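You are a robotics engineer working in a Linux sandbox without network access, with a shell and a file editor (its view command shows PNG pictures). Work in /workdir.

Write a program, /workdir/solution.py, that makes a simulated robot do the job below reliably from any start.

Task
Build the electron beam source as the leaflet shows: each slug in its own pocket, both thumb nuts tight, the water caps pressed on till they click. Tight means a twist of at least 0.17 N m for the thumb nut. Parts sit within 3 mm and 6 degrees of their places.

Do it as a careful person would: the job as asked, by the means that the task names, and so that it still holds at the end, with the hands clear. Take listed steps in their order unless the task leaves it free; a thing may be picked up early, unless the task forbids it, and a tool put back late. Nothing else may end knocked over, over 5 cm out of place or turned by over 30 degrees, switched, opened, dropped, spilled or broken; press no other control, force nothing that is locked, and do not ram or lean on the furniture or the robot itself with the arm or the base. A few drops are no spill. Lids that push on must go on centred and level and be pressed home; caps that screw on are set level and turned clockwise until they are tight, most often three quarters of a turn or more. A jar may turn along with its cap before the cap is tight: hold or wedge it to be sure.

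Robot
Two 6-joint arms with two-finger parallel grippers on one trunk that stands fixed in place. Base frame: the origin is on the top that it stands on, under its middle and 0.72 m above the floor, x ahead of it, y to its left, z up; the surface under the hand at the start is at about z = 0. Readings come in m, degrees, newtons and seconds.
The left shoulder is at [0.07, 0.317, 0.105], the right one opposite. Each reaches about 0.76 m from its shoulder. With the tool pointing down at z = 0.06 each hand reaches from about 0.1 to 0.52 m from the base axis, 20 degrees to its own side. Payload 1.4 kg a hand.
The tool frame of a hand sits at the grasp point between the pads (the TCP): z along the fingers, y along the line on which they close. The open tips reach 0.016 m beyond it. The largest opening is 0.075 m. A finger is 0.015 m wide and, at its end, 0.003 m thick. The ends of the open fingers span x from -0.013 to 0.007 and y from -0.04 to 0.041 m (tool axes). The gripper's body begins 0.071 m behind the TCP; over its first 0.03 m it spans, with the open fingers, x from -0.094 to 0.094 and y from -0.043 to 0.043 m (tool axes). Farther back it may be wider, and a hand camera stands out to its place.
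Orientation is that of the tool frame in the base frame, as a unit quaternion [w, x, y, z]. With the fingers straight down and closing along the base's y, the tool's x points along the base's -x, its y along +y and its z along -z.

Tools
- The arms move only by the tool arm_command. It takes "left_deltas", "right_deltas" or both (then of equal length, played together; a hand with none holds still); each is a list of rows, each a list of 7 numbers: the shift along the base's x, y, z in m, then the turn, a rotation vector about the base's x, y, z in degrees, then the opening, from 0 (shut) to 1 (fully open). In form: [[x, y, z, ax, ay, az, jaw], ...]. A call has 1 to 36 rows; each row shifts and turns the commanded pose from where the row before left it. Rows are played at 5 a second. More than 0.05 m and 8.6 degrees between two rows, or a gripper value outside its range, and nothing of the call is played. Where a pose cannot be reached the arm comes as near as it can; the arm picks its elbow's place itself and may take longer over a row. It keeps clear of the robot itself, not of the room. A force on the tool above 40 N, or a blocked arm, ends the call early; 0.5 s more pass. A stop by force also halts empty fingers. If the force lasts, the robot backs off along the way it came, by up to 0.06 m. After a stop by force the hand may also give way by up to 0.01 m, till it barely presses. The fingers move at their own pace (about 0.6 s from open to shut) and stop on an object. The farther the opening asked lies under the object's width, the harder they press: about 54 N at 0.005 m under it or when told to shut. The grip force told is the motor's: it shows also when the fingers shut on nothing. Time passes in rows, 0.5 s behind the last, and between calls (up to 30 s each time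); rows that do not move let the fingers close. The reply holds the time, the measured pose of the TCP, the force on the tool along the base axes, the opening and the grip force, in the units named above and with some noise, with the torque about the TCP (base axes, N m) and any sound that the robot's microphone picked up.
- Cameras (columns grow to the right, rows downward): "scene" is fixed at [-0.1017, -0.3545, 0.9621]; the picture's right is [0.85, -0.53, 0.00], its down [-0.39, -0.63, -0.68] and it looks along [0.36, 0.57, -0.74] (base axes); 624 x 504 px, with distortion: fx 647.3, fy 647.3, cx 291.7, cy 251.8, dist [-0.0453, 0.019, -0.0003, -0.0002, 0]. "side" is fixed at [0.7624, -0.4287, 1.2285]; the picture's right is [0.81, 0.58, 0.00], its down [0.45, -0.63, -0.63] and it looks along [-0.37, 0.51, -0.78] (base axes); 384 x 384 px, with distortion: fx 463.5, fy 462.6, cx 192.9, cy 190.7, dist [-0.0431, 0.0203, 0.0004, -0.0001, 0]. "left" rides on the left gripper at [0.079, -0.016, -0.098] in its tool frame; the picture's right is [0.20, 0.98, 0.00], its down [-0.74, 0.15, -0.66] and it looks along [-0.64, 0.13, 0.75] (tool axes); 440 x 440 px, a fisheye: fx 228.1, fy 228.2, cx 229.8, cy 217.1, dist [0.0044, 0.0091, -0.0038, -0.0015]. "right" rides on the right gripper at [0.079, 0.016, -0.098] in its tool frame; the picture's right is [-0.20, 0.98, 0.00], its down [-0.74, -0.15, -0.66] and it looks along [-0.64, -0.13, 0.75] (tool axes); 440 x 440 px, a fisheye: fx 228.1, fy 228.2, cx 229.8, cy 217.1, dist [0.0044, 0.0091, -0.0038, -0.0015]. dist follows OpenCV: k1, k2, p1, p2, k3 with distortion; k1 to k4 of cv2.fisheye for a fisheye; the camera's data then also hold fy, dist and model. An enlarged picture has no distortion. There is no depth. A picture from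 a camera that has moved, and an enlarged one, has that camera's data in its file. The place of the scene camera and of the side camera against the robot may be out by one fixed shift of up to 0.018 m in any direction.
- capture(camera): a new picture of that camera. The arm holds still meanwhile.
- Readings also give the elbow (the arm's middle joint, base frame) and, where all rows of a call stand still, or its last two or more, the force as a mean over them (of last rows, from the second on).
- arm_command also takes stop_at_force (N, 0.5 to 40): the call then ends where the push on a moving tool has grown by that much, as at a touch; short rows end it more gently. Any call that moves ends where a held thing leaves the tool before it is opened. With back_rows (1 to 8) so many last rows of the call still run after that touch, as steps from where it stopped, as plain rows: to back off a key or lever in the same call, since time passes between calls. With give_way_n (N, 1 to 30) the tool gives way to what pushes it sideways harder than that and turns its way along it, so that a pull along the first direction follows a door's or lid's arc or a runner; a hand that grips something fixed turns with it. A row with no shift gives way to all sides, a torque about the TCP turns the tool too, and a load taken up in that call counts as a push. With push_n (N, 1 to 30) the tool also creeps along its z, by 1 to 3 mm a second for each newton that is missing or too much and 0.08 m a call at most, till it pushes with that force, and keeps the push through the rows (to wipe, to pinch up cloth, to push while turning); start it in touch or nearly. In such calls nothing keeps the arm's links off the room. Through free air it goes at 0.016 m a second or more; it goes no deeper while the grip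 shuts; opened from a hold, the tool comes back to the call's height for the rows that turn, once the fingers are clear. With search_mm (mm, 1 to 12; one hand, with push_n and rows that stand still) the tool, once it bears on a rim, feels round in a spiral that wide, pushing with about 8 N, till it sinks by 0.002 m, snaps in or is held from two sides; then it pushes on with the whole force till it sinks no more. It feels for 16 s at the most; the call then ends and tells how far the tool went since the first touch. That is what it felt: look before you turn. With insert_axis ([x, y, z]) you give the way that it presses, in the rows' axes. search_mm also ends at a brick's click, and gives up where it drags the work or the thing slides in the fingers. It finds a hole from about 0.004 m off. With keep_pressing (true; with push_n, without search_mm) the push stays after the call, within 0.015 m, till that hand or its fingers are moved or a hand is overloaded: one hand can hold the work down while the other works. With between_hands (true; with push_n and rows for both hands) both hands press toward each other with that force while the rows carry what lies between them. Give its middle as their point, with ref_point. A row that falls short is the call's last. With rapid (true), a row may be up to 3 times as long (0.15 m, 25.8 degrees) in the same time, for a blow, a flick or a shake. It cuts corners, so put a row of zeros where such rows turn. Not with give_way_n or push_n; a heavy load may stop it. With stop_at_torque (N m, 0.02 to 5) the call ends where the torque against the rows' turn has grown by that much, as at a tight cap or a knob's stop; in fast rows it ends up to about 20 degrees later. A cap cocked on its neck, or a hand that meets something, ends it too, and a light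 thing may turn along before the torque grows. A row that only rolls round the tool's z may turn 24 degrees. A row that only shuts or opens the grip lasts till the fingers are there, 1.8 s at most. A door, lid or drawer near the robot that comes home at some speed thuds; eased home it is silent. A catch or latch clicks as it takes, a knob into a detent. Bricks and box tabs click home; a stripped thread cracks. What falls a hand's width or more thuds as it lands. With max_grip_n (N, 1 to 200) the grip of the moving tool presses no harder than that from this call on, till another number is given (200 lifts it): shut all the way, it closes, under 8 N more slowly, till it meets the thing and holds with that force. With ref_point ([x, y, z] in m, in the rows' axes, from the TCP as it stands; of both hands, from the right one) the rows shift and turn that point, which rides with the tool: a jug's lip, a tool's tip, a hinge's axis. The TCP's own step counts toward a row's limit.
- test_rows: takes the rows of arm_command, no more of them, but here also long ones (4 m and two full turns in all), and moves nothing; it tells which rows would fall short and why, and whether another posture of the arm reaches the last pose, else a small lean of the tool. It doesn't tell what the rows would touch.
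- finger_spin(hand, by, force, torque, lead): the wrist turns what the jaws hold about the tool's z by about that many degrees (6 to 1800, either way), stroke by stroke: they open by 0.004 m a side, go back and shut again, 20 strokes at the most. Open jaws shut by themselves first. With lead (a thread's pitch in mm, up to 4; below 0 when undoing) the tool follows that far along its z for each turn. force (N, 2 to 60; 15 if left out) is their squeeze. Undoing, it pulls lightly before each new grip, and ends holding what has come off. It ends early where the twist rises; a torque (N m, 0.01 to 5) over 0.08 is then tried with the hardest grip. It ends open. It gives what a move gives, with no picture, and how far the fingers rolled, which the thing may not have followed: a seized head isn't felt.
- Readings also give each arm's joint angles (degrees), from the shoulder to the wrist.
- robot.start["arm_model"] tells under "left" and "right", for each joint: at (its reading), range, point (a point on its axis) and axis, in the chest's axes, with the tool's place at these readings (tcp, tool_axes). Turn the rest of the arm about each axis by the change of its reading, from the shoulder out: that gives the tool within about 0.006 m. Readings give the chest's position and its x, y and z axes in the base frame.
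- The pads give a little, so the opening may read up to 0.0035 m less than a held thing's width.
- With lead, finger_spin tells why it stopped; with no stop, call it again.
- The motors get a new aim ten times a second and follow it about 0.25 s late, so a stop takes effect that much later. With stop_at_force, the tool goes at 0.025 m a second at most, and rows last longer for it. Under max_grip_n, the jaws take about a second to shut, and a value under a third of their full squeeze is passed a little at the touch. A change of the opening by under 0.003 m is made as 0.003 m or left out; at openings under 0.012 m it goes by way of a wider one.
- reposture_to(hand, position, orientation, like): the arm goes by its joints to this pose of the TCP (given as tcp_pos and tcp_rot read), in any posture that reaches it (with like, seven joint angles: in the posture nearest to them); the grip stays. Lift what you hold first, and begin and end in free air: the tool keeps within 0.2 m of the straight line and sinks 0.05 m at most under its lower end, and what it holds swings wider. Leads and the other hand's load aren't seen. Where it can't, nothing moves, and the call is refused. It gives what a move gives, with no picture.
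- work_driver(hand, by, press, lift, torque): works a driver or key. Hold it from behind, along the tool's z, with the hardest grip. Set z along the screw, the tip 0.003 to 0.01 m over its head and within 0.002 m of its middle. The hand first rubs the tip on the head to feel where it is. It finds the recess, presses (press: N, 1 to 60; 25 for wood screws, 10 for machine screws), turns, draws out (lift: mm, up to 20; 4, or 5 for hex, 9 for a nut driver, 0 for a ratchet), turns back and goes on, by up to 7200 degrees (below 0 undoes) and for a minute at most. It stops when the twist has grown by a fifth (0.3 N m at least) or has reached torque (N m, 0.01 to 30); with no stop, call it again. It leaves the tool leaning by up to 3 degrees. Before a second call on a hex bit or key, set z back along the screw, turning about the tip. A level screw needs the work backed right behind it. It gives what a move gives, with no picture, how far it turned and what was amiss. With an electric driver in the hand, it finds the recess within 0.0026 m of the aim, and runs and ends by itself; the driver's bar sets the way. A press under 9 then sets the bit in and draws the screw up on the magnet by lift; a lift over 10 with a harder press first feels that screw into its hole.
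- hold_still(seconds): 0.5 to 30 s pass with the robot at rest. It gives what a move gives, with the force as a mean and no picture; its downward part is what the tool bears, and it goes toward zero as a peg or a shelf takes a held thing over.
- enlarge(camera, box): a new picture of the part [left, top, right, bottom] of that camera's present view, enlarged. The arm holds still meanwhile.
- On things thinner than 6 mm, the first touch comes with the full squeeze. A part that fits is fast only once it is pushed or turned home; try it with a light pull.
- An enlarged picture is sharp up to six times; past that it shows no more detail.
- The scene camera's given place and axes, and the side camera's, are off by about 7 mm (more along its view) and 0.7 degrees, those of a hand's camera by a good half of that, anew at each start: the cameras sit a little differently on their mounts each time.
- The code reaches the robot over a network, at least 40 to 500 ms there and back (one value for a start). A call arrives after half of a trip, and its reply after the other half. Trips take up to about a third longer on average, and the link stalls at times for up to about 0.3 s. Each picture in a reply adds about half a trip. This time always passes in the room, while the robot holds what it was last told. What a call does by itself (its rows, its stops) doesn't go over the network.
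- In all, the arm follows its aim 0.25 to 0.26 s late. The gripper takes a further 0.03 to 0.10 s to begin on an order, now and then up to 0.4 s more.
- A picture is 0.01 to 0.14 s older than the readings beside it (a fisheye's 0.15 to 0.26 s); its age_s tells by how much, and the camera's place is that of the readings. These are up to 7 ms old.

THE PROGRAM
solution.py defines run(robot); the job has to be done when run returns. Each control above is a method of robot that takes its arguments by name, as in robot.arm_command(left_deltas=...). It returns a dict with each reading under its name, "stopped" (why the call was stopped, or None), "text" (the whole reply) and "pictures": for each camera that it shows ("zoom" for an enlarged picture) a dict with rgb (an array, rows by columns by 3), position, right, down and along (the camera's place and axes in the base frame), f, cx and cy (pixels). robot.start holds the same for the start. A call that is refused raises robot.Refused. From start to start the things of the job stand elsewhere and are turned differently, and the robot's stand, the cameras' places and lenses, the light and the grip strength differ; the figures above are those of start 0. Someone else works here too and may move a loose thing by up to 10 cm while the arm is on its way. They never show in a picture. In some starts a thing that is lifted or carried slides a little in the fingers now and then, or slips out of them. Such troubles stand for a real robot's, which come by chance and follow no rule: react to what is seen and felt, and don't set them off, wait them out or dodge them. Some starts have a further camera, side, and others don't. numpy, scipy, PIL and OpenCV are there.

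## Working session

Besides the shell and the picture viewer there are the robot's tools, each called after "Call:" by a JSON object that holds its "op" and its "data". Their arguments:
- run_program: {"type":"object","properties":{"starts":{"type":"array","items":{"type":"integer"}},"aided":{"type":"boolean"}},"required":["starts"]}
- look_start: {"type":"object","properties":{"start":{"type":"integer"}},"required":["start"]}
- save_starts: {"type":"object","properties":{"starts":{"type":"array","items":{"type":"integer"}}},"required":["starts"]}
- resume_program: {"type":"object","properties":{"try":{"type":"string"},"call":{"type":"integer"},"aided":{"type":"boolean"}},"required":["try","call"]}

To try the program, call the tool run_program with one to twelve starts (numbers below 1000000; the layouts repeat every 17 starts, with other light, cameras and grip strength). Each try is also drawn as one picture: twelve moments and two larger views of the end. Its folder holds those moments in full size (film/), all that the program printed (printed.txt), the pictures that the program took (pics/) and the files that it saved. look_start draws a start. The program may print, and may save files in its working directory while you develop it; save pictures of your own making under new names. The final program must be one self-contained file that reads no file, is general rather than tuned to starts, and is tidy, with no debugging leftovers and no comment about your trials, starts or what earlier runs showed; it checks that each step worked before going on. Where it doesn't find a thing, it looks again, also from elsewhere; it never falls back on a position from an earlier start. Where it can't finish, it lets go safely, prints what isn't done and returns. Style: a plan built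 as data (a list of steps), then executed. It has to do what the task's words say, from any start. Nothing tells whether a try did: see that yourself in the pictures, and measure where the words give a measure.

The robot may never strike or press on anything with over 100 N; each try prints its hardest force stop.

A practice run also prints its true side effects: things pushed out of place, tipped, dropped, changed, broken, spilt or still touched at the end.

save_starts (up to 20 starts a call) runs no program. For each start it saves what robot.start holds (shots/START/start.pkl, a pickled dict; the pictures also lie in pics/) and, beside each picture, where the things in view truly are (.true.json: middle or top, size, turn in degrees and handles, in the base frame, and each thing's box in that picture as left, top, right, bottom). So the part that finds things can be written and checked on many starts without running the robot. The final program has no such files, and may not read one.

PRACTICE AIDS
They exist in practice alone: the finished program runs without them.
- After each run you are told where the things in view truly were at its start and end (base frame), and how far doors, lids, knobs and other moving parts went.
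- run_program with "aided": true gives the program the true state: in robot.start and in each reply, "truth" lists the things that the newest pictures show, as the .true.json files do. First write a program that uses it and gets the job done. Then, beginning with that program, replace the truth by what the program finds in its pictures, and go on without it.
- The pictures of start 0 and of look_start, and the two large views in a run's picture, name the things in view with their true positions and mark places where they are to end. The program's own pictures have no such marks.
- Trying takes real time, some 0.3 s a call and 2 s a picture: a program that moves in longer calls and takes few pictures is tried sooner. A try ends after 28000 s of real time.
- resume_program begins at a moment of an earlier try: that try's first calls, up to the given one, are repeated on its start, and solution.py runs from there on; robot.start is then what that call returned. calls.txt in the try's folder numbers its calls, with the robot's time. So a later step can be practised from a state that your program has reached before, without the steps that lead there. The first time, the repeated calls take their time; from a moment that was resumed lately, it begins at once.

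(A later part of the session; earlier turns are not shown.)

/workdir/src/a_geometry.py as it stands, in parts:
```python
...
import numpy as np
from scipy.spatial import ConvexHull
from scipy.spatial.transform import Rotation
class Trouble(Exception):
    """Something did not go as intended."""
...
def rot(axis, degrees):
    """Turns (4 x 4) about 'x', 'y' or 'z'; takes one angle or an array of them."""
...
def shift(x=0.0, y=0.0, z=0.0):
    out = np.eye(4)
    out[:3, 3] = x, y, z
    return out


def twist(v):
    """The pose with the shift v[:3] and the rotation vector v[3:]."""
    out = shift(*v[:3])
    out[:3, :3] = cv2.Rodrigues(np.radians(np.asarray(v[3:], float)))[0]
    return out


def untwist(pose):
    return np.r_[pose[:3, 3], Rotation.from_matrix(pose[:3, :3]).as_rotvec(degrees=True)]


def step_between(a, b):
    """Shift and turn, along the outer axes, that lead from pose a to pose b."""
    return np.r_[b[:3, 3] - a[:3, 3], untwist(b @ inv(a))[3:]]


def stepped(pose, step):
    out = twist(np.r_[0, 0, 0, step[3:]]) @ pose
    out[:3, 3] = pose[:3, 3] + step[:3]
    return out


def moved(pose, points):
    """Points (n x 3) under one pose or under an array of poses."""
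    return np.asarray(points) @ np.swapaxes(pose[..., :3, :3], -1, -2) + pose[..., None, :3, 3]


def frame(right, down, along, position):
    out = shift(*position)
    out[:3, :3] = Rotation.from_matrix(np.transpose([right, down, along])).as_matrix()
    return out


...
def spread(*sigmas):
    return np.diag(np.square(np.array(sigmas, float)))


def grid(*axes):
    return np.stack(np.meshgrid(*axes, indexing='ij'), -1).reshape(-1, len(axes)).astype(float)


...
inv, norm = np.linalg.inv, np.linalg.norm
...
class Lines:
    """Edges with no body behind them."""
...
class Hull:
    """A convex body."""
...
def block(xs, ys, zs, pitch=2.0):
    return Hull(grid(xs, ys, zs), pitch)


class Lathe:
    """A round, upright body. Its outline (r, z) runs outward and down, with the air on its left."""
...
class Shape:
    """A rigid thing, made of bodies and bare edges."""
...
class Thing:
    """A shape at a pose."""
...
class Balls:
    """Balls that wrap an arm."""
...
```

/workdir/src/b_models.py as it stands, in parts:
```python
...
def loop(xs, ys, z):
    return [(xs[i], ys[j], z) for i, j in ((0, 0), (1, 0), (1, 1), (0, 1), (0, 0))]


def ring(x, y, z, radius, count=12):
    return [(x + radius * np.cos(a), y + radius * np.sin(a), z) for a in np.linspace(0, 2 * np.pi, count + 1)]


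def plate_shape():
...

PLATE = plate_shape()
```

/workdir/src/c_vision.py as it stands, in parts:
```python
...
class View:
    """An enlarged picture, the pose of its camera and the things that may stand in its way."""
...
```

View /workdir/pics/a.png

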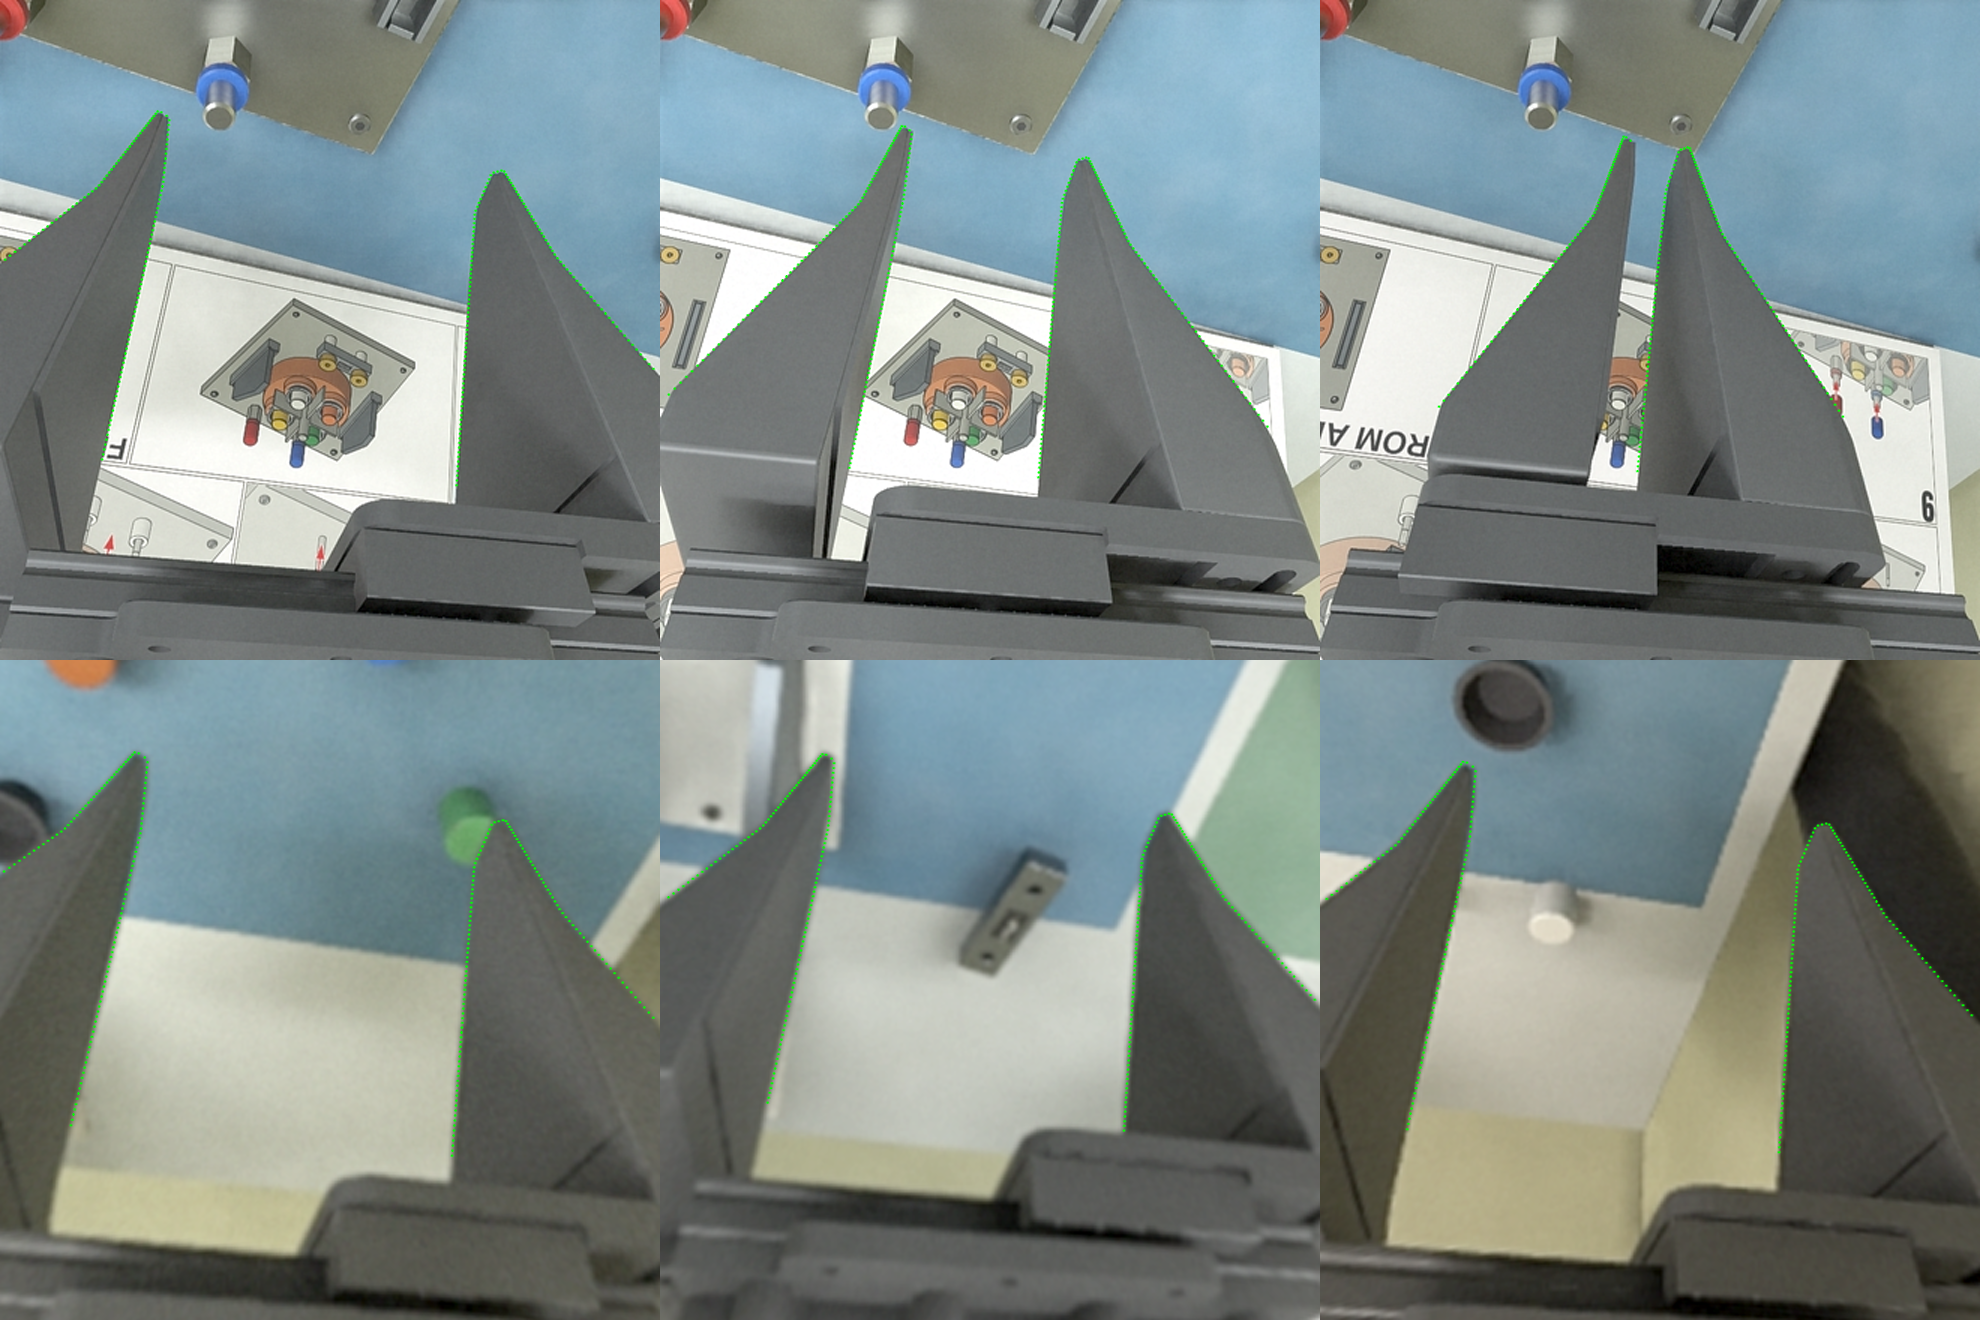

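```bash
cd /workdir/src; cat >> b_models.py <<'E'
LINER = Shape(Lathe([(0, 4.1), (12, 4.1), (15.45, 17.2), (18.5, 17.2), (13.9, 0), (0, 0)]))
SLUG = Shape(Lathe([(0, 24), (10, 24), (11, 23), (11, 0.3), (0, 0.3)], pitch=1.2))
INSULATOR = Shape(Lathe([(3.4, 0), (3.4, 17), (4.4, 18), (8, 18), (8, 0), (3.4, 0)], pitch=1))
NUT = Shape(Lathe([(3.3, 2.5), (3.3, 13), (12.5, 13), (12.5, 2.5), (3.3, 2.5)], pitch=1.2),
            Lathe([(0, 2.5), (6, 2.5), (6, 0), (0, 0)], pitch=None))
CAP = Shape(Lathe([(0, 24), (7.7, 24), (9, 22.6), (9, 0), (6, 0), (5, 1), (5, 18), (0, 18)], pitch=1))
CROSS = Shape(block([-50, 50], [-1.5, 1.5], [0, 26]), block([-1.5, 1.5], [-50, 50], [0, 26]),
              Lathe([(0, 52), (6, 52), (7, 51), (7, 0)]))
EMITTER = Shape(block([-40, 40], [-10.85, 10.85], [0, 13.9]),
                Lines(ring(26, 0, 14, 3.8), ring(-26, 0, 14, 3.8), loop([-11, 11], [-6, 6], 14.2)))
POLE = Shape(Hull([(x, y, z) for y in (-4, 4) for x, z in ((-45, 0), (-45, 66), (-21.5, 66), (45, 36), (45, 0))]))
RACK = Shape(block([-57, 57], [-36, 36], [0, 5], None), block([-50, 50], [-8.5, 8.5], [0, 15], None))


@dataclass(frozen=True, eq=False)
class Kind:
    """A sort of part. Its frame lies under its middle; the fingers take it across its y."""
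    name: str
    shape: Shape
    repeat: int            # the turn about its z after which it looks the same; 0 if it is round
    width: float           # between the fingers
    tips: float            # how high over its foot the fingertips stay
    grip_x: float = 0.0    # where along it they take hold
    square: bool = False   # whether the fingers have to meet flat faces


KINDS = {kind.name: kind for kind in (
    Kind('liner', LINER, 0, 37, 11.0),
    Kind('slug', SLUG, 0, 22, 14.5),
    Kind('cross', CROSS, 90, 14, 34.0),
    Kind('pole piece', POLE, 360, 8, 36.0, grip_x=-6.0, square=True),
    Kind('insulator', INSULATOR, 0, 16, 5.0),
    Kind('emitter', EMITTER, 180, 22, 3.0, square=True),
    Kind('nut', NUT, 0, 25, 3.5),
    Kind('cap', CAP, 0, 18, 10.0))}


# -------------------------------------------------------------------------------------- the bench

def on_leaflet(y, up, behind=0.0):
    return 0.5 * up + behind, y, 5 + 0.866 * up


def easel(half_width, pitch=None):
    """A board that leans back by 30 degrees, with its stand."""
    sides = (-half_width, half_width)
    return [Hull([on_leaflet(y, up, behind) for y in sides for up in (-5, 300) for behind in (0.5, 4)], pitch),
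            Hull([(x, y, z) for y in sides for x, z in ((4, 0), (190, 0), (190, 5), (110, 185))], None)]


LEAFLET = Shape(*easel(210), Lines(
    [on_leaflet(y, up) for y, up, _ in loop([-210, 210], [0, 300], 0)],
    *[[on_leaflet(200, up), on_leaflet(-200, up)] for up in (8, 94.5, 182, 269)],
    *[[on_leaflet(y, low), on_leaflet(y, high)] for y, low, high in
      ((200, 8, 269), (100, 8, 269), (0, 94.5, 269), (-100, 94.5, 269), (-200, 8, 269), (-50, 8, 94.5))], pitch=8))
LEAFLET_ZONE = Thing(Shape(*easel(600)), shift(180))
BENCH = (-395.0, 330.0), (-445.0, 440.0)
SURROUNDINGS = [Thing(Shape(body), shift()) for body in (
    block([-1200, 600], [505, 900], [-100, 1200], None),
    Lathe([(0, 1200), (30, 1200), (30, -100)], 122, 473, None),
    block([-80, 85], [-625, -444], [0, 22], None),
    block([-115, 45], [-1000, -675], [0, 145], None))] + [Thing(Shape(*easel(300)), shift(200, -770))]
UNKNOWN_PARTS = Thing(Shape(block(*BENCH, [0, 72], None)), shift())


# -------------------------------------------------------------------------------------- the robot

TRUNK = Shape(Lathe([(0, 50), (52, 50), (52, 0)], pitch=None),
              Hull([(x, y, z) for y in (-28, 28) for x, z in ((30, 50), (-35, 50), (0, 900), (-280, 900))], None))
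PEDESTAL = Shape(block([-37, 37], [-101, 101], [0, 8], None), Lathe([(0, 150), (48, 150), (48, 0)], pitch=None))
DOWN = np.diag([-1.0, 1.0, -1.0, 1.0])
LIMITS = np.array([[-145, -80, 30, -86.5, -80, -115], [145, 114, 168, 86.5, 80, 115]], float)
STROKE = 75.0
FINGERTIP = 17.0

# Outlines of the left hand's fingers as its camera sees them: x, outward from the pad, z.
FINGER_OUTLINES = {
    -1: [(-53.0, 1.9, -34.6), (-11.9, -0.6, 11.6), (1.7, -0.2, 18.7), (3.6, 2.2, 18.1), (4.1, 7.2, -11.0), (4.2, 25.4, -55.0)],
    1: [(-50.2, 2.7, -33.8), (-8.3, 0.7, 15.3), (2.0, 1.7, 18.4), (4.4, 3.4, 17.0), (4.3, 8.5, -10.7), (4.5, 24.5, -49.5)]}
# Sections through a finger: z, from x, to x, thickness.
FINGER_SECTIONS = [(FINGERTIP, -7, 5.5, 3), (12, -13, 6, 4), (6, -18, 6, 5), (-1, -24, 6, 6), (-10, -32, 6, 8),
                   (-20, -41, 6, 12), (-32, -53, 6, 17), (-45, -72, 6, 23), (-58, -92, 6, 27)]


@lru_cache(maxsize=None)
def hand_shape(side, width):
    """The gripper at an opening, for what it hides and with the edges of its fingers."""
    mirror = 1 if side == 'left' else -1
    pieces = [block([-92, 9], [-72, 72], [-92, -60], None), Lathe([(0, -60), (32, -60), (32, -200)], -44, 0, None)]
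    for finger, outline in FINGER_OUTLINES.items():
        pieces.append(Lines([(x, mirror * finger * (width / 2 + y), z) for x, y, z in outline], pitch=1.2))
        for sections in (FINGER_SECTIONS[:5], FINGER_SECTIONS[4:]):
            pieces.append(Hull([(x, finger * (width / 2 + y), z + 1) for z, *xs, thickness in sections
                                for x in xs for y in (-0.5, thickness + 1)], None))
    return Shape(*pieces)


@lru_cache(maxsize=None)
def hand_balls(side, width):
    """Rows of x, y, z and radius in the tool frame."""
    rows = []
    for z, back, front, thickness in FINGER_SECTIONS:
        radius = thickness / 2
        for x in np.linspace(back + radius, front - radius, 5):
            rows += [(x, finger * (width / 2 + radius), min(z, FINGERTIP - radius), radius) for finger in (-1, 1)]
    rows += [(x, y, -81, 20) for x in (-76, -44, -10) for y in (-32, 0, 32)]
    rows += [(x, y, -70, 16) for x in (-80, -44, -8) for y in (width / 2 + 20, -width / 2 - 20)]
    rows += [(-44, 0, -115, 38), (-44, 0, -150, 38), (-74, 0, -104, 22)]
    lens = np.array([86, -16 if side == 'left' else 16, -107])
    rows += [(*lens, 24)] + [(*(lens + share * ([-44, 0, -125] - lens)), 12) for share in (0.25, 0.4, 0.55, 0.7)]
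    return np.array(rows, float)


# Balls round the links: index of the link's frame, x, y, z, radius.
LINK_BALLS = np.array([(0, 0, 0, z, 42) for z in (60, 110, 160)] + [
    (0, 0, 0, 215, 52), (0, 0, 0, 264, 56), (1, -50, 0, 15, 56), (1, -58, 0, 65, 50), (1, -60, 0, 115, 38),
    (1, -60, 0, 160, 38), (1, -60, 0, 205, 40), (1, -60, 0, 245, 48),
    (2, 0, 0, -74, 45), (2, 45, 0, -74, 45), (2, 25, 0, -30, 42)], float)
E
cat > d_arm.py <<'E'
# ------------------------------------------------------------------------------------------- arms

def links(joints):
    """Frames of the upper arm, forearm, wrist and tool, from the arm's foot."""
    q = np.moveaxis(np.asarray(joints, float), -1, 0)
    upper = rot('z', q[0]) @ shift(20, 0, 105) @ rot('y', q[1])
    fore = upper @ shift(z=264) @ rot('y', q[2])
    wrist = fore @ shift(-60, 0, 245) @ rot('y', q[3] - 180)
    return upper, fore, wrist, wrist @ shift(z=-74) @ rot('x', q[4]) @ rot('z', q[5]) @ DOWN @ shift(44, 0, 166.3)


def solve(tool):
    """Joint angles for tool poses given from the arm's foot; nan where there are none."""
    hub = tool @ shift(-44, 0, -166.3) @ DOWN
    x, y, z = np.moveaxis(hub[..., :3, 3], -1, 0)
    swing = np.arctan2(y, x)
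    turn = rot('z', -np.degrees(swing)) @ hub
    pitch = np.arctan2(turn[..., 0, 2], turn[..., 2, 2])
    out, up = np.hypot(x, y) - 20 + 74 * np.sin(pitch), z - 105 + 74 * np.cos(pitch)
    fore = np.hypot(60, 245)
    cosine = (out ** 2 + up ** 2 - 264 ** 2 - fore ** 2) / (2 * 264 * fore)
    bend = np.arccos(np.where(np.abs(cosine) < 1, cosine, np.nan))
    shoulder = np.arctan2(out, up) - np.arctan2(fore * np.sin(bend), 264 + fore * cosine)
    elbow = bend + np.arctan2(60, 245)
    return np.degrees(np.stack([swing, shoulder, elbow, pitch + np.pi - shoulder - elbow,
                                -np.arcsin(turn[..., 1, 2].clip(-1, 1)),
                                np.arctan2(turn[..., 1, 0], turn[..., 1, 1])], -1))


def leeway(joints):
    """Degrees to the nearest joint limit."""
    return np.nan_to_num(np.minimum(joints - LIMITS[0], LIMITS[1] - joints).min(-1), nan=-1.0)


def camera_reading(picture):
    return frame(picture['right'], picture['down'], picture['along'], 1000 * np.array(picture['position']))


class Camera:
    """Takes enlarged pictures of chosen places."""

    def __init__(self, robot, name):
        self.robot, self.name = robot, name
        picture = robot.start['pictures'][name]
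        self.f, self.centre = picture['f'], np.array([picture['cx'], picture['cy']])
        self.size = np.array(np.shape(picture['rgb'])[1::-1])
        self.fisheye = picture.get('model') == 'fisheye'
        self.reading = camera_reading(picture)

    def pixels(self, pose, points):
        local = moved(inv(pose), points)
        off = norm(local[..., :2], axis=-1, keepdims=True) + 1e-9
        angle = np.arctan2(off, local[..., 2:])
        return self.centre + self.f * local[..., :2] / off * (angle if self.fisheye else np.tan(angle.clip(0, 1.4)))

    def box(self, pose, points, margin, widest=1000):
        pixels = self.pixels(pose, points).clip(0, self.size)
        middle, half = (pixels.min(0) + pixels.max(0)) / 2, np.ptp(pixels, axis=0) / 2 + margin
        half = np.clip((half / self.size).max() * self.size, self.size / 12, np.minimum(widest, self.size / 2))
        middle = middle.clip(half, self.size - half)
        return np.r_[middle - half, middle + half]

    def enlarge(self, box):
        return self.robot.enlarge(camera=self.name, box=[int(v) for v in box])['pictures']['zoom']


class Arm:
    """One arm with its hand camera. It learns how its true pose differs from its readings."""

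    OFFSETS, PLAY, FOOT, TOOL, SAG = slice(0, 6), slice(6, 12), slice(12, 15), slice(15, 21), slice(21, 24)
    PLAY_SIZE = np.array([0.08, 0.08, 0.1, 0.15, 0.15, 0.2])

    def __init__(self, cell, side):
        self.cell, self.robot, self.side = cell, cell.robot, side
        self.root = shift(60, 300 if side == 'left' else -300)
        self.camera = Camera(self.robot, side)
        self.errors = np.zeros(24)
        self.cover = spread(1.2, 0.7, 0.8, 2.5, 1.2, 2, *self.PLAY_SIZE, 16, 16, 6,
                            1, 1, 1, 0.3, 0.3, 0.3, 0.3, 0.4, 0.3)
        self.joints, self.load, self.held = None, None, None
        self.note(self.robot.start)
        self.aim, self.jaw = self.reading, self.width
        self.stated_mount = self.mount = inv(self.reading) @ self.camera.reading

    # What is known of the arm

    def note(self, reply):
        w, x, y, z = reply[self.side + '_tcp_rot']
        reading = shift(*1000 * np.array(reply[self.side + '_tcp_pos']))
        reading[:3, :3] = Rotation.from_quat([x, y, z, w]).as_matrix()
        self.width, self.reply = 1000 * reply[self.side + '_width'], reply
        self.note_pose(reading)

    def note_pose(self, reading):
        joints = solve(inv(self.root) @ reading)
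        if self.joints is not None:
            kept = np.ones(24)
            kept[self.PLAY] = np.exp(-np.abs(joints - self.joints) / 8)
            self.errors, self.cover = self.errors * kept, self.cover * np.outer(kept, kept)
            self.cover[self.PLAY, self.PLAY] += np.diag(self.PLAY_SIZE ** 2 * (1 - kept[self.PLAY] ** 2))
        self.reading, self.joints = reading, joints

    def bending(self, joints, errors):
        """True minus read joint angles."""
        fore = np.radians(joints[..., 1] + joints[..., 2])
        levers = np.stack([np.sin(np.radians(joints[..., 1])), np.sin(fore) - 1,
                           np.sin(fore + np.radians(joints[..., 3]))], -1)
        out = np.zeros_like(joints) + errors[self.OFFSETS] + errors[self.PLAY]
        out[..., 1:4] += errors[self.SAG] * np.cumsum(levers[..., ::-1], -1)[..., ::-1]
        return out

    def foot(self, errors=None):
        return shift(*(self.errors if errors is None else errors)[self.FOOT]) @ self.cell.stand @ self.root

    def frames(self, joints, errors=None):
        errors = self.errors if errors is None else errors
        *frames, tool = (self.foot(errors) @ link for link in links(joints + self.bending(joints, errors)))
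        return *frames, tool @ twist(errors[self.TOOL])

    def joints_for(self, tool):
        true = solve(inv(self.foot()) @ tool @ inv(twist(self.errors[self.TOOL])))
        return true - self.bending(true, self.errors)

    @property
    def tool(self):
        return self.frames(self.joints)[3]

    @property
    def eye(self):
        return self.tool @ self.mount

    def balls(self, joints, width=None):
        """Middles and radii of balls round the links, then round the hand."""
        frames = self.frames(joints)
        hand = hand_balls(self.side, round(self.width if width is None else width))
        middles = [moved(frames[k], LINK_BALLS[LINK_BALLS[:, 0] == k, 1:4]) for k in range(3)]
        return np.concatenate(middles + [moved(frames[3], hand[:, :3])], -2), np.r_[LINK_BALLS[:, 4], hand[:, 3]]

    def body(self):
        middles, radii = self.balls(self.joints)
        return Balls(middles[radii > 2.9], np.maximum(radii[radii > 2.9], 8))

    def clearance(self, joints, things, width=None, load=None, cap=25.0):
        """Least gap, for each set of joint angles, between the things and the arm with a load's points."""
        middles, radii = self.balls(joints, width)
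        upper, count = middles[:, :4], len(LINK_BALLS)
        hand, large = middles[:, count:][:, radii[count:] > 10], radii[count:][radii[count:] > 10]
        own = (norm(hand[:, :, None] - upper[:, None], axis=-1) - large[:, None] - radii[:4]).min((1, 2))
        if load is not None:
            middles = np.concatenate([middles, moved(self.frames(joints)[3], load)], 1)
            radii = np.r_[radii, np.ones(len(load))]
        pedestal = Thing(PEDESTAL, self.foot())
        gaps = np.minimum(middles[..., 2] - radii, cap).ravel()
        points, sizes = middles.reshape(-1, 3), np.tile(radii, len(middles))
        for thing in [pedestal] + things:
            near = np.tile(np.arange(len(radii)) >= (3 if thing is pedestal else 0), len(middles))
            if isinstance(thing, Thing):
                near &= points[:, 2] - sizes < thing.corners[:, 2].max() + cap
            gaps[near] = np.minimum(gaps[near], thing.gaps(points[near], sizes[near], cap))
        return np.minimum(gaps.reshape(len(middles), -1).min(1), own)

    # Seeing

    def view(self, box):
        picture = self.camera.enlarge(box)
        self.note_pose(camera_reading(picture) @ inv(self.stated_mount))
        hand = Thing(hand_shape(self.side, round(self.width)), self.tool)
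        if self.load:
            self.load.pose = self.tool @ self.held
        return View(picture, self.eye, [hand, self.cell.other(self).body()] + self.cell.screens())

    def look_at(self, points, margin=12):
        return self.view(self.camera.box(self.eye, points, margin, 115))

    def find_mount(self):
        """Finds how the camera sits on the hand, from the fingers in its picture."""
        outline = Shape(block([-1, 1], [-1, 1], [-301, -300], None), *hand_shape(self.side, round(self.width, 1)).pieces[2::3])
        tips = grid([-30, 10], [-55, 55], [-25, 25])
        view = View(self.camera.enlarge(self.camera.box(self.stated_mount, tips, 0)), self.stated_mount)
        found = fit(outline, shift(), spread(4, 4, 4, 0.35, 0.35, 0.35), [view], tries=4)
        if found.score > 0.7:
            self.mount = inv(found.pose) @ self.stated_mount
        return found.score > 0.7

    def sight_plate(self, view):
        """Corrects what is known of the arm's errors by where the plate shows in a view."""
        def apparent(errors):
            return untwist(view.camera @ inv(self.frames(self.joints, errors)[3] @ self.mount))

        rates = np.transpose([(apparent(self.errors + 0.01 * e) - apparent(self.errors)) / 0.01 for e in np.eye(24)])
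        for doubt in (1, 16):
            cover = self.cover.copy()
            cover[self.PLAY, self.PLAY] += np.diag(0.1 * doubt ** 1.5 * self.PLAY_SIZE ** 2)
            prior = rates @ cover @ rates.T
            found = fit(PLATE, shift(), prior, [view], self.cell.plate)
            if found.score > 0.5:
                gain = cover @ rates.T @ inv(prior)
                for _ in range(3):
                    self.errors = self.errors + gain @ (untwist(found.pose) - apparent(self.errors))
                self.cover = cover - gain @ (prior - found.cover) @ gain.T
                return True
        return False

    def look_at_plate(self):
        """Sights the part of the plate that the camera sees best."""
        pixels = self.camera.pixels(self.eye, PLATE_MARKS)
        open_view = (norm(pixels - self.camera.centre, axis=1) < 215) & (pixels[:, 1] < self.camera.centre[1] + 90)
        return open_view.sum() > 3 and self.sight_plate(self.look_at(PLATE_MARKS[open_view], 8))

    # Moving

    def send(self, readings, rest=1, **options):
        """Plays rows that lead the commanded pose through the given read poses."""
        jaw = float(np.clip(self.jaw / STROKE, 0, 1))
        steps = [step_between(a, b) for a, b in zip([self.aim] + readings, readings)] + [np.zeros(6)] * rest
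        rows = [[*map(float, step[:3] / 1000), *map(float, step[3:]), jaw] for step in steps]
        for first in range(0, len(rows), 36):
            self.note(self.robot.arm_command(**{self.side + '_deltas': rows[first:first + 36]}, **options))
            if self.reply['stopped']:
                self.aim = self.reading
                return False
        self.aim = readings[-1] if readings else self.aim
        return True

    def slide(self, step, pace=12.0, rest=1, **options):
        """Moves the commanded pose straight by a step in the robot's axes, at pace mm a row."""
        count = int(np.ceil(max(norm(step[:3]) / pace, norm(step[3:]) / 5, 1)))
        return self.send([stepped(self.aim, step * k / count) for k in range(1, count + 1)], rest, **options)

    def step_to(self, tool):
        """The step in the robot's axes from the present reading to a true pose of the tool."""
        joints = self.joints_for(tool)
        if leeway(joints) < -1:
            raise Trouble('the hand cannot reach there')
        return step_between(self.reading, self.root @ links(joints)[3])

    def reach(self, tool, pace=12.0, **options):
        return self.slide(self.step_to(tool), pace, **options)

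    def settle(self, tool, within=0.35):
        """Creeps to a pose in free air, making up for the lag of the soft joints."""
        for _ in range(6):
            step = self.step_to(tool)
            miss = step_between(self.tool @ shift(z=25), tool @ shift(z=25))
            if norm(miss[:2]) < within and abs(miss[2]) < 3 * within and norm(miss[3:]) < 1.5 * within:
                return
            if not self.slide(0.9 * step, 8.0):
                raise Trouble('the hand was stopped')

    def set_jaw(self, width, **options):
        self.jaw = min(width, STROKE)
        self.send([], 2, **options)

    def load_points(self):
        return None if self.load is None else moved(self.held, self.load.points)

    def travel(self, goal):
        """Goes to the goal's joint angles by a way that is clear of everything."""
        corners = self.find_way(goal)
        readings, rest = [], np.zeros(6)
        for a, b in zip(corners, corners[1:]):
            tools = self.root @ links(np.linspace(a, b, 9))[3]
            steps = np.array([step_between(p, q) for p, q in zip(tools, tools[1:])])
            count = int(8 * max(norm(steps[:, :3], axis=1).max() / 34, norm(steps[:, 3:], axis=1).max() / 7.2)) + 1
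            shares = np.r_[0.4, np.arange(count + 1) + 1.0, count + 1.4] / (count + 1.4)
            shares[1:-1] -= 0.2 / (count + 1.4)
            readings += list(self.root @ links(a + shares[:, None] * (b - a))[3])
        if not self.send(readings, 2):
            raise Trouble(f'the {self.side} arm was stopped: {self.reply["stopped"]}')

    def find_way(self, goal):
        """Corners in joint space from here to the goal: a lazily checked road map."""
        things = self.cell.obstacles(self) + [self.cell.other(self).body()]
        width, load = max(self.width, self.jaw), self.load_points()
        ends = np.array([self.joints, goal])
        end_gaps, end_points = self.clearance(ends, things, width, load), self.frames(ends)[3][:, :3, 3]

        def free(a, b):
            joints = np.linspace(a, b, int(np.abs((b - a) * [1, 1, 1, 0.7, 0.6, 0.4]).max() / 1.3) + 3)
            away = norm(self.frames(joints)[3][:, None, :3, 3] - end_points, axis=-1)
            needed = (end_gaps - 1.5 + 0.15 * away).min(1).clip(None, 14)
            return (self.clearance(joints, things, width, load, 16) >= needed).all()

        if free(*ends):
            return ends
        random, nodes, known = np.random.default_rng(0), ends, {(0, 1): False}
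        for _ in range(4):
            base = ends[0] + random.uniform(-0.3, 1.3, (90, 1)).clip(0, 1) * (ends[1] - ends[0])
            fresh = base + random.uniform(0, 1, (90, 1)) ** 2 * (([0, -5, 85, 70, 0, 0] - base) * [0, 1, 1, 1, 1, 0]
                                                                + random.normal(0, 1, (90, 6)) * [20, 12, 15, 15, 15, 50])
            lifts = self.joints_for(np.array([shift(z=z) @ tool for tool in self.frames(ends)[3] for z in (25, 60)]))
            fresh = np.vstack([fresh, lifts + random.normal(0, 0.5, lifts.shape)])
            fresh = fresh[~np.isnan(fresh).any(1)].clip(*LIMITS)
            nodes = np.vstack([nodes, fresh[self.clearance(fresh, things, width, load) > 14]])
            lengths = norm((nodes[:, None] - nodes) * [1, 1, 1, 0.8, 0.8, 0.8], axis=-1) + 15
            for (i, j), good in known.items():
                lengths[i, j] = lengths[j, i] = lengths[i, j] if good else np.inf
            for _ in range(80):
                way = shortest_way(lengths)
                for i, j in zip(way, way[1:]):
                    key = min(i, j), max(i, j)
                    if key not in known:
                        known[key] = free(nodes[i], nodes[j])
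                    if not known[key]:
                        lengths[i, j] = lengths[j, i] = np.inf
                        break
                else:
                    if way:
                        return nodes[way]
                    break
        raise Trouble(f'the {self.side} arm finds no clear way')


def shortest_way(lengths):
    """Nodes from 0 to 1; empty if they are not joined."""
    _, before = dijkstra(lengths, indices=1, return_predecessors=True)
    way = [0]
    while before[way[-1]] >= 0:
        way.append(int(before[way[-1]]))
    return way if way[-1] == 1 else []


E
python - <<'E'
s=open('a_geometry.py').read()
s=s.replace("from scipy.spatial import ConvexHull","from scipy.sparse.csgraph import dijkstra\nfrom scipy.spatial import ConvexHull")
open('a_geometry.py','w').write(s)
s=open('b_models.py').read()
s=s.replace("PLATE = plate_shape()\n","PLATE = plate_shape()\nPLATE_MARKS = np.vstack([grid(np.linspace(-119, 119, 7), np.linspace(-104, 104, 6), [10]), grid([-40, 70], [-50, 50], [50])])\n")
s+="\n\n"
open('b_models.py','w').write(s)
E
```

```text
(no output)
```

```bash
cd /workdir; ls; ls src dev; cat src/a_geometry.py
```

```text
dev
pics
runs
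shots
solution.py
src
start0
dev:
ba.py
cal.pkl
cal1.py
cal2.py
cal3.py
core.py
dv.py
e1.py
e2.py
e3.py
fg0.py
fg1.py
fg2.py
fing.py
finger.json
geo.py
kin.py
lf.py
lib0.py
m1.py
mk.py
ok.py
par.json
pl.py
plate.json
pt.py
pt2.py
room.py
sc.pkl
sc.py
t.py
v1.py
v2.py
wl.py

src:
a_geometry.py
b_models.py
c_vision.py
d_arm.py
"""Builds the electron beam source that the leaflet shows.

Lengths are in mm and angles in degrees. The world frame lies on the bench under the middle of the
source's base plate. Things are found by fitting their edges to pictures, and the plate serves as
the reference against which the cameras and the arms are calibrated while they work.
"""
from collections import namedtuple
from dataclasses import dataclass
from functools import lru_cache

import cv2
import numpy as np
from scipy.sparse.csgraph import dijkstra
from scipy.spatial import ConvexHull
from scipy.spatial.transform import Rotation


class Trouble(Exception):
    """Something did not go as intended."""


# ------------------------------------------------------------------------------------------ poses

def rot(axis, degrees):
    """Turns (4 x 4) about 'x', 'y' or 'z'; takes one angle or an array of them."""
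    angle = np.radians(degrees)
    i, j = {'x': (1, 2), 'y': (2, 0), 'z': (0, 1)}[axis]
    out = np.zeros(np.shape(angle) + (4, 4)) + np.eye(4)
    out[..., i, i] = out[..., j, j] = np.cos(angle)
    out[..., j, i], out[..., i, j] = np.sin(angle), -np.sin(angle)
    return out


def shift(x=0.0, y=0.0, z=0.0):
    out = np.eye(4)
    out[:3, 3] = x, y, z
    return out


def twist(v):
    """The pose with the shift v[:3] and the rotation vector v[3:]."""
    out = shift(*v[:3])
    out[:3, :3] = cv2.Rodrigues(np.radians(np.asarray(v[3:], float)))[0]
    return out


def untwist(pose):
    return np.r_[pose[:3, 3], Rotation.from_matrix(pose[:3, :3]).as_rotvec(degrees=True)]


def step_between(a, b):
    """Shift and turn, along the outer axes, that lead from pose a to pose b."""
    return np.r_[b[:3, 3] - a[:3, 3], untwist(b @ inv(a))[3:]]


def stepped(pose, step):
    out = twist(np.r_[0, 0, 0, step[3:]]) @ pose
    out[:3, 3] = pose[:3, 3] + step[:3]
    return out


def moved(pose, points):
    """Points (n x 3) under one pose or under an array of poses."""
    return np.asarray(points) @ np.swapaxes(pose[..., :3, :3], -1, -2) + pose[..., None, :3, 3]


def frame(right, down, along, position):
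    out = shift(*position)
    out[:3, :3] = Rotation.from_matrix(np.transpose([right, down, along])).as_matrix()
    return out


def tilt(pose):
    return np.degrees(np.arccos(np.clip(pose[2, 2], -1, 1)))


def heading(vector):
    return np.degrees(np.arctan2(vector[1], vector[0]))


def spread(*sigmas):
    return np.diag(np.square(np.array(sigmas, float)))


def grid(*axes):
    return np.stack(np.meshgrid(*axes, indexing='ij'), -1).reshape(-1, len(axes)).astype(float)


def unit(v):
    return v / (norm(v, axis=-1, keepdims=True) + 1e-12)


inv, norm = np.linalg.inv, np.linalg.norm


# ----------------------------------------------------------------------------------------- shapes

def line(a, b, pitch):
    """Rows of point, direction and a nudge out of the material, along a straight edge."""
    a, b = np.array(a, float), np.array(b, float)
    count = max(2, int(norm(b - a) / pitch))
    points = a + (np.arange(count)[:, None] + 0.5) / count * (b - a)
    return np.c_[points, np.tile(unit(b - a), (count, 1)), np.zeros((count, 3))]


class Lines:
    """Edges with no body behind them."""

    def __init__(self, *paths, pitch=2.0):
        self.fixed = np.vstack([line(a, b, pitch) for path in paths for a, b in zip(path, path[1:])])

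    def edges(self, eye):
        return self.fixed


class Hull:
    """A convex body."""

    def __init__(self, corners, pitch=2.0):
        self.corners = np.array(corners, float)
        hull = ConvexHull(self.corners)
        self.planes = np.unique(hull.equations.round(5), axis=0)
        rows = [np.zeros((0, 9))]
        for i, others in enumerate(hull.neighbors):
            for k, j in enumerate(others):
                if pitch and j > i and hull.equations[i, :3] @ hull.equations[j, :3] < 0.97:
                    rows.append(line(*self.corners[np.delete(hull.simplices[i], k)], pitch))
        self.fixed = np.vstack(rows)

    def edges(self, eye):
        return self.fixed

    def hides(self, points, eye):
        near = points @ self.planes[:, :3].T + self.planes[:, 3] + 0.15
        rate = (eye - points) @ self.planes[:, :3].T + 1e-9
        crossing = -near / rate
        return np.where(rate < 0, crossing, 0).max(1).clip(0) < np.where(rate > 0, crossing, 1).min(1).clip(None, 1)

    def distance(self, points):
        return (points @ self.planes[:, :3].T + self.planes[:, 3]).max(1)


def block(xs, ys, zs, pitch=2.0):
    return Hull(grid(xs, ys, zs), pitch)


class Lathe:
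    """A round, upright body. Its outline (r, z) runs outward and down, with the air on its left."""

    def __init__(self, outline, x=0.0, y=0.0, pitch=1.5):
        self.outline, self.at, self.pitch = np.array(outline, float), np.array([x, y, 0.0]), pitch
        self.normals = unit(np.diff(self.outline, axis=0))[:, ::-1] * [-1, 1]
        self.radius, self.bottom, self.top = self.outline[:, 0].max(), *np.sort(self.outline[:, 1])[[0, -1]]
        self.corners = self.at + grid([-self.radius, self.radius], [-self.radius, self.radius], [self.bottom, self.top])
        rows = [np.zeros((0, 9))]
        for k, (r, z) in enumerate(self.outline):
            if r > 0 and pitch:
                count = max(12, int(2 * np.pi * r / pitch))
                angle = (np.arange(count) + 0.5) * 2 * np.pi / count
                c, s, one = np.cos(angle), np.sin(angle), np.ones(count)
                out, up = 0.15 * unit(self.normals[max(k - 1, 0):k + 1].sum(0))
                rows.append(np.c_[x + r * c, y + r * s, z * one, -s, c, 0 * one, out * c, out * s, up * one])
        self.fixed = np.vstack(rows)

    def edges(self, eye):
        """The circles, and the sides where they turn away from the eye."""
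        rows, eye = [self.fixed], eye - self.at
        for (r0, z0), (r1, z1), (out, up) in zip(self.outline, self.outline[1:], self.normals):
            cosine = (r0 - up * (eye[2] - z0) / out) / (norm(eye[:2]) + 1e-9) if out > 0.9 else 2
            if self.pitch and abs(cosine) < 1 and z0 - z1 > 3:
                for angle in np.arctan2(eye[1], eye[0]) + np.array([-1, 1]) * np.arccos(cosine):
                    way = np.array([np.cos(angle), np.sin(angle), 0])
                    side = line(self.at + r0 * way + [0, 0, z0], self.at + r1 * way + [0, 0, z1], self.pitch)
                    side[:, 6:] = 0.15 * way
                    rows.append(side)
        return np.vstack(rows)

    def hides(self, points, eye):
        p, d = points - self.at, eye - points + 1e-9
        pp, pd, dd = (p[:, :2] ** 2).sum(1), (p[:, :2] * d[:, :2]).sum(1), (d[:, :2] ** 2).sum(1)
        hidden = np.zeros(len(p), bool)
        for (r0, z0), (r1, z1) in zip(self.outline, self.outline[1:]):
            if abs(z1 - z0) < 1e-6:
                t = (z0 - p[:, 2]) / d[:, 2]
                square = pp + 2 * t * pd + t * t * dd
                hidden |= (t > 0) & (t < 1) & ((square - r0 * r0) * (square - r1 * r1) <= 0)
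                continue
            slope = (r1 - r0) / (z1 - z0)
            radius, rate = r0 + slope * (p[:, 2] - z0), slope * d[:, 2]
            a, b = dd - rate * rate + 1e-9, pd - radius * rate
            square = b * b - a * (pp - radius * radius)
            for root in (-1, 1):
                t = (root * np.sqrt(np.abs(square)) - b) / a
                z = p[:, 2] + t * d[:, 2]
                hidden |= (square > 0) & (t > 0) & (t < 1) & ((z - z0) * (z - z1) <= 0)
        return hidden

    def distance(self, points):
        out = (norm(points[:, :2] - self.at[:2], axis=1) - self.radius).clip(0)
        up = np.maximum(points[:, 2] - self.top, self.bottom - points[:, 2])
        return np.where(out > 0, np.hypot(out, up.clip(0)), up)


class Shape:
    """A rigid thing, made of bodies and bare edges."""

    def __init__(self, *pieces):
        self.pieces = pieces
        self.bodies = [piece for piece in pieces if not isinstance(piece, Lines)]
        self.bounds = [(b.corners.mean(0), norm(b.corners - b.corners.mean(0), axis=1).max()) for b in self.bodies]
        self.corners = np.vstack([body.corners for body in self.bodies])
        self.low, self.high = self.corners.min(0), self.corners.max(0)
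        self.middle = (self.low + self.high) / 2

    def edges(self, eye):
        """The edges that the thing does not itself hide from the eye."""
        rows = np.vstack([piece.edges(eye) for piece in self.pieces])
        return rows[~self.hides(rows[:, :3] + rows[:, 6:], eye)]

    def hides(self, points, eye):
        hidden, rays = np.zeros(len(points), bool), unit(points - eye)
        for body, (middle, radius) in zip(self.bodies, self.bounds):
            way = middle - eye
            near = np.flatnonzero(~hidden & (way @ way - (rays @ way) ** 2 < radius ** 2))
            if len(near):
                hidden[near] = body.hides(points[near], eye)
        return hidden

    def distance(self, points):
        return np.min([body.distance(points) for body in self.bodies], axis=0)


class Thing:
    """A shape at a pose."""

    def __init__(self, shape, pose):
        self.shape, self.pose = shape, pose

    @property
    def middle(self):
        return moved(self.pose, [self.shape.middle])[0]

    @property
    def corners(self):
        return moved(self.pose, self.shape.corners)

    def hides(self, points, eye):
        back = inv(self.pose)
        return self.shape.hides(moved(back, points), moved(back, [eye])[0])

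    def gaps(self, points, radii, cap):
        """How far balls are from the thing; anything over cap is given as cap."""
        local, out = moved(inv(self.pose), points), np.full(len(points), float(cap))
        near = np.maximum(self.shape.low - local, local - self.shape.high).max(1) - radii < cap
        if near.any():
            out[near] = np.minimum(self.shape.distance(local[near]) - radii[near], cap)
        return out


class Balls:
    """Balls that wrap an arm."""

    def __init__(self, middles, radii):
        self.middles, self.radii = middles, radii

    def hides(self, points, eye):
        ways = self.middles - eye
        along = np.clip(unit(points - eye) @ ways.T, 0, norm(points - eye, axis=1)[:, None])
        return ((ways ** 2).sum(1) - 2 * along * (unit(points - eye) @ ways.T) + along ** 2 < self.radii ** 2).any(1)

    def gaps(self, points, radii, cap):
        squares = (points ** 2).sum(1)[:, None] - 2 * points @ self.middles.T + (self.middles ** 2).sum(1)
        return np.minimum((np.sqrt(squares.clip(0)) - self.radii).min(1) - radii, cap)
```

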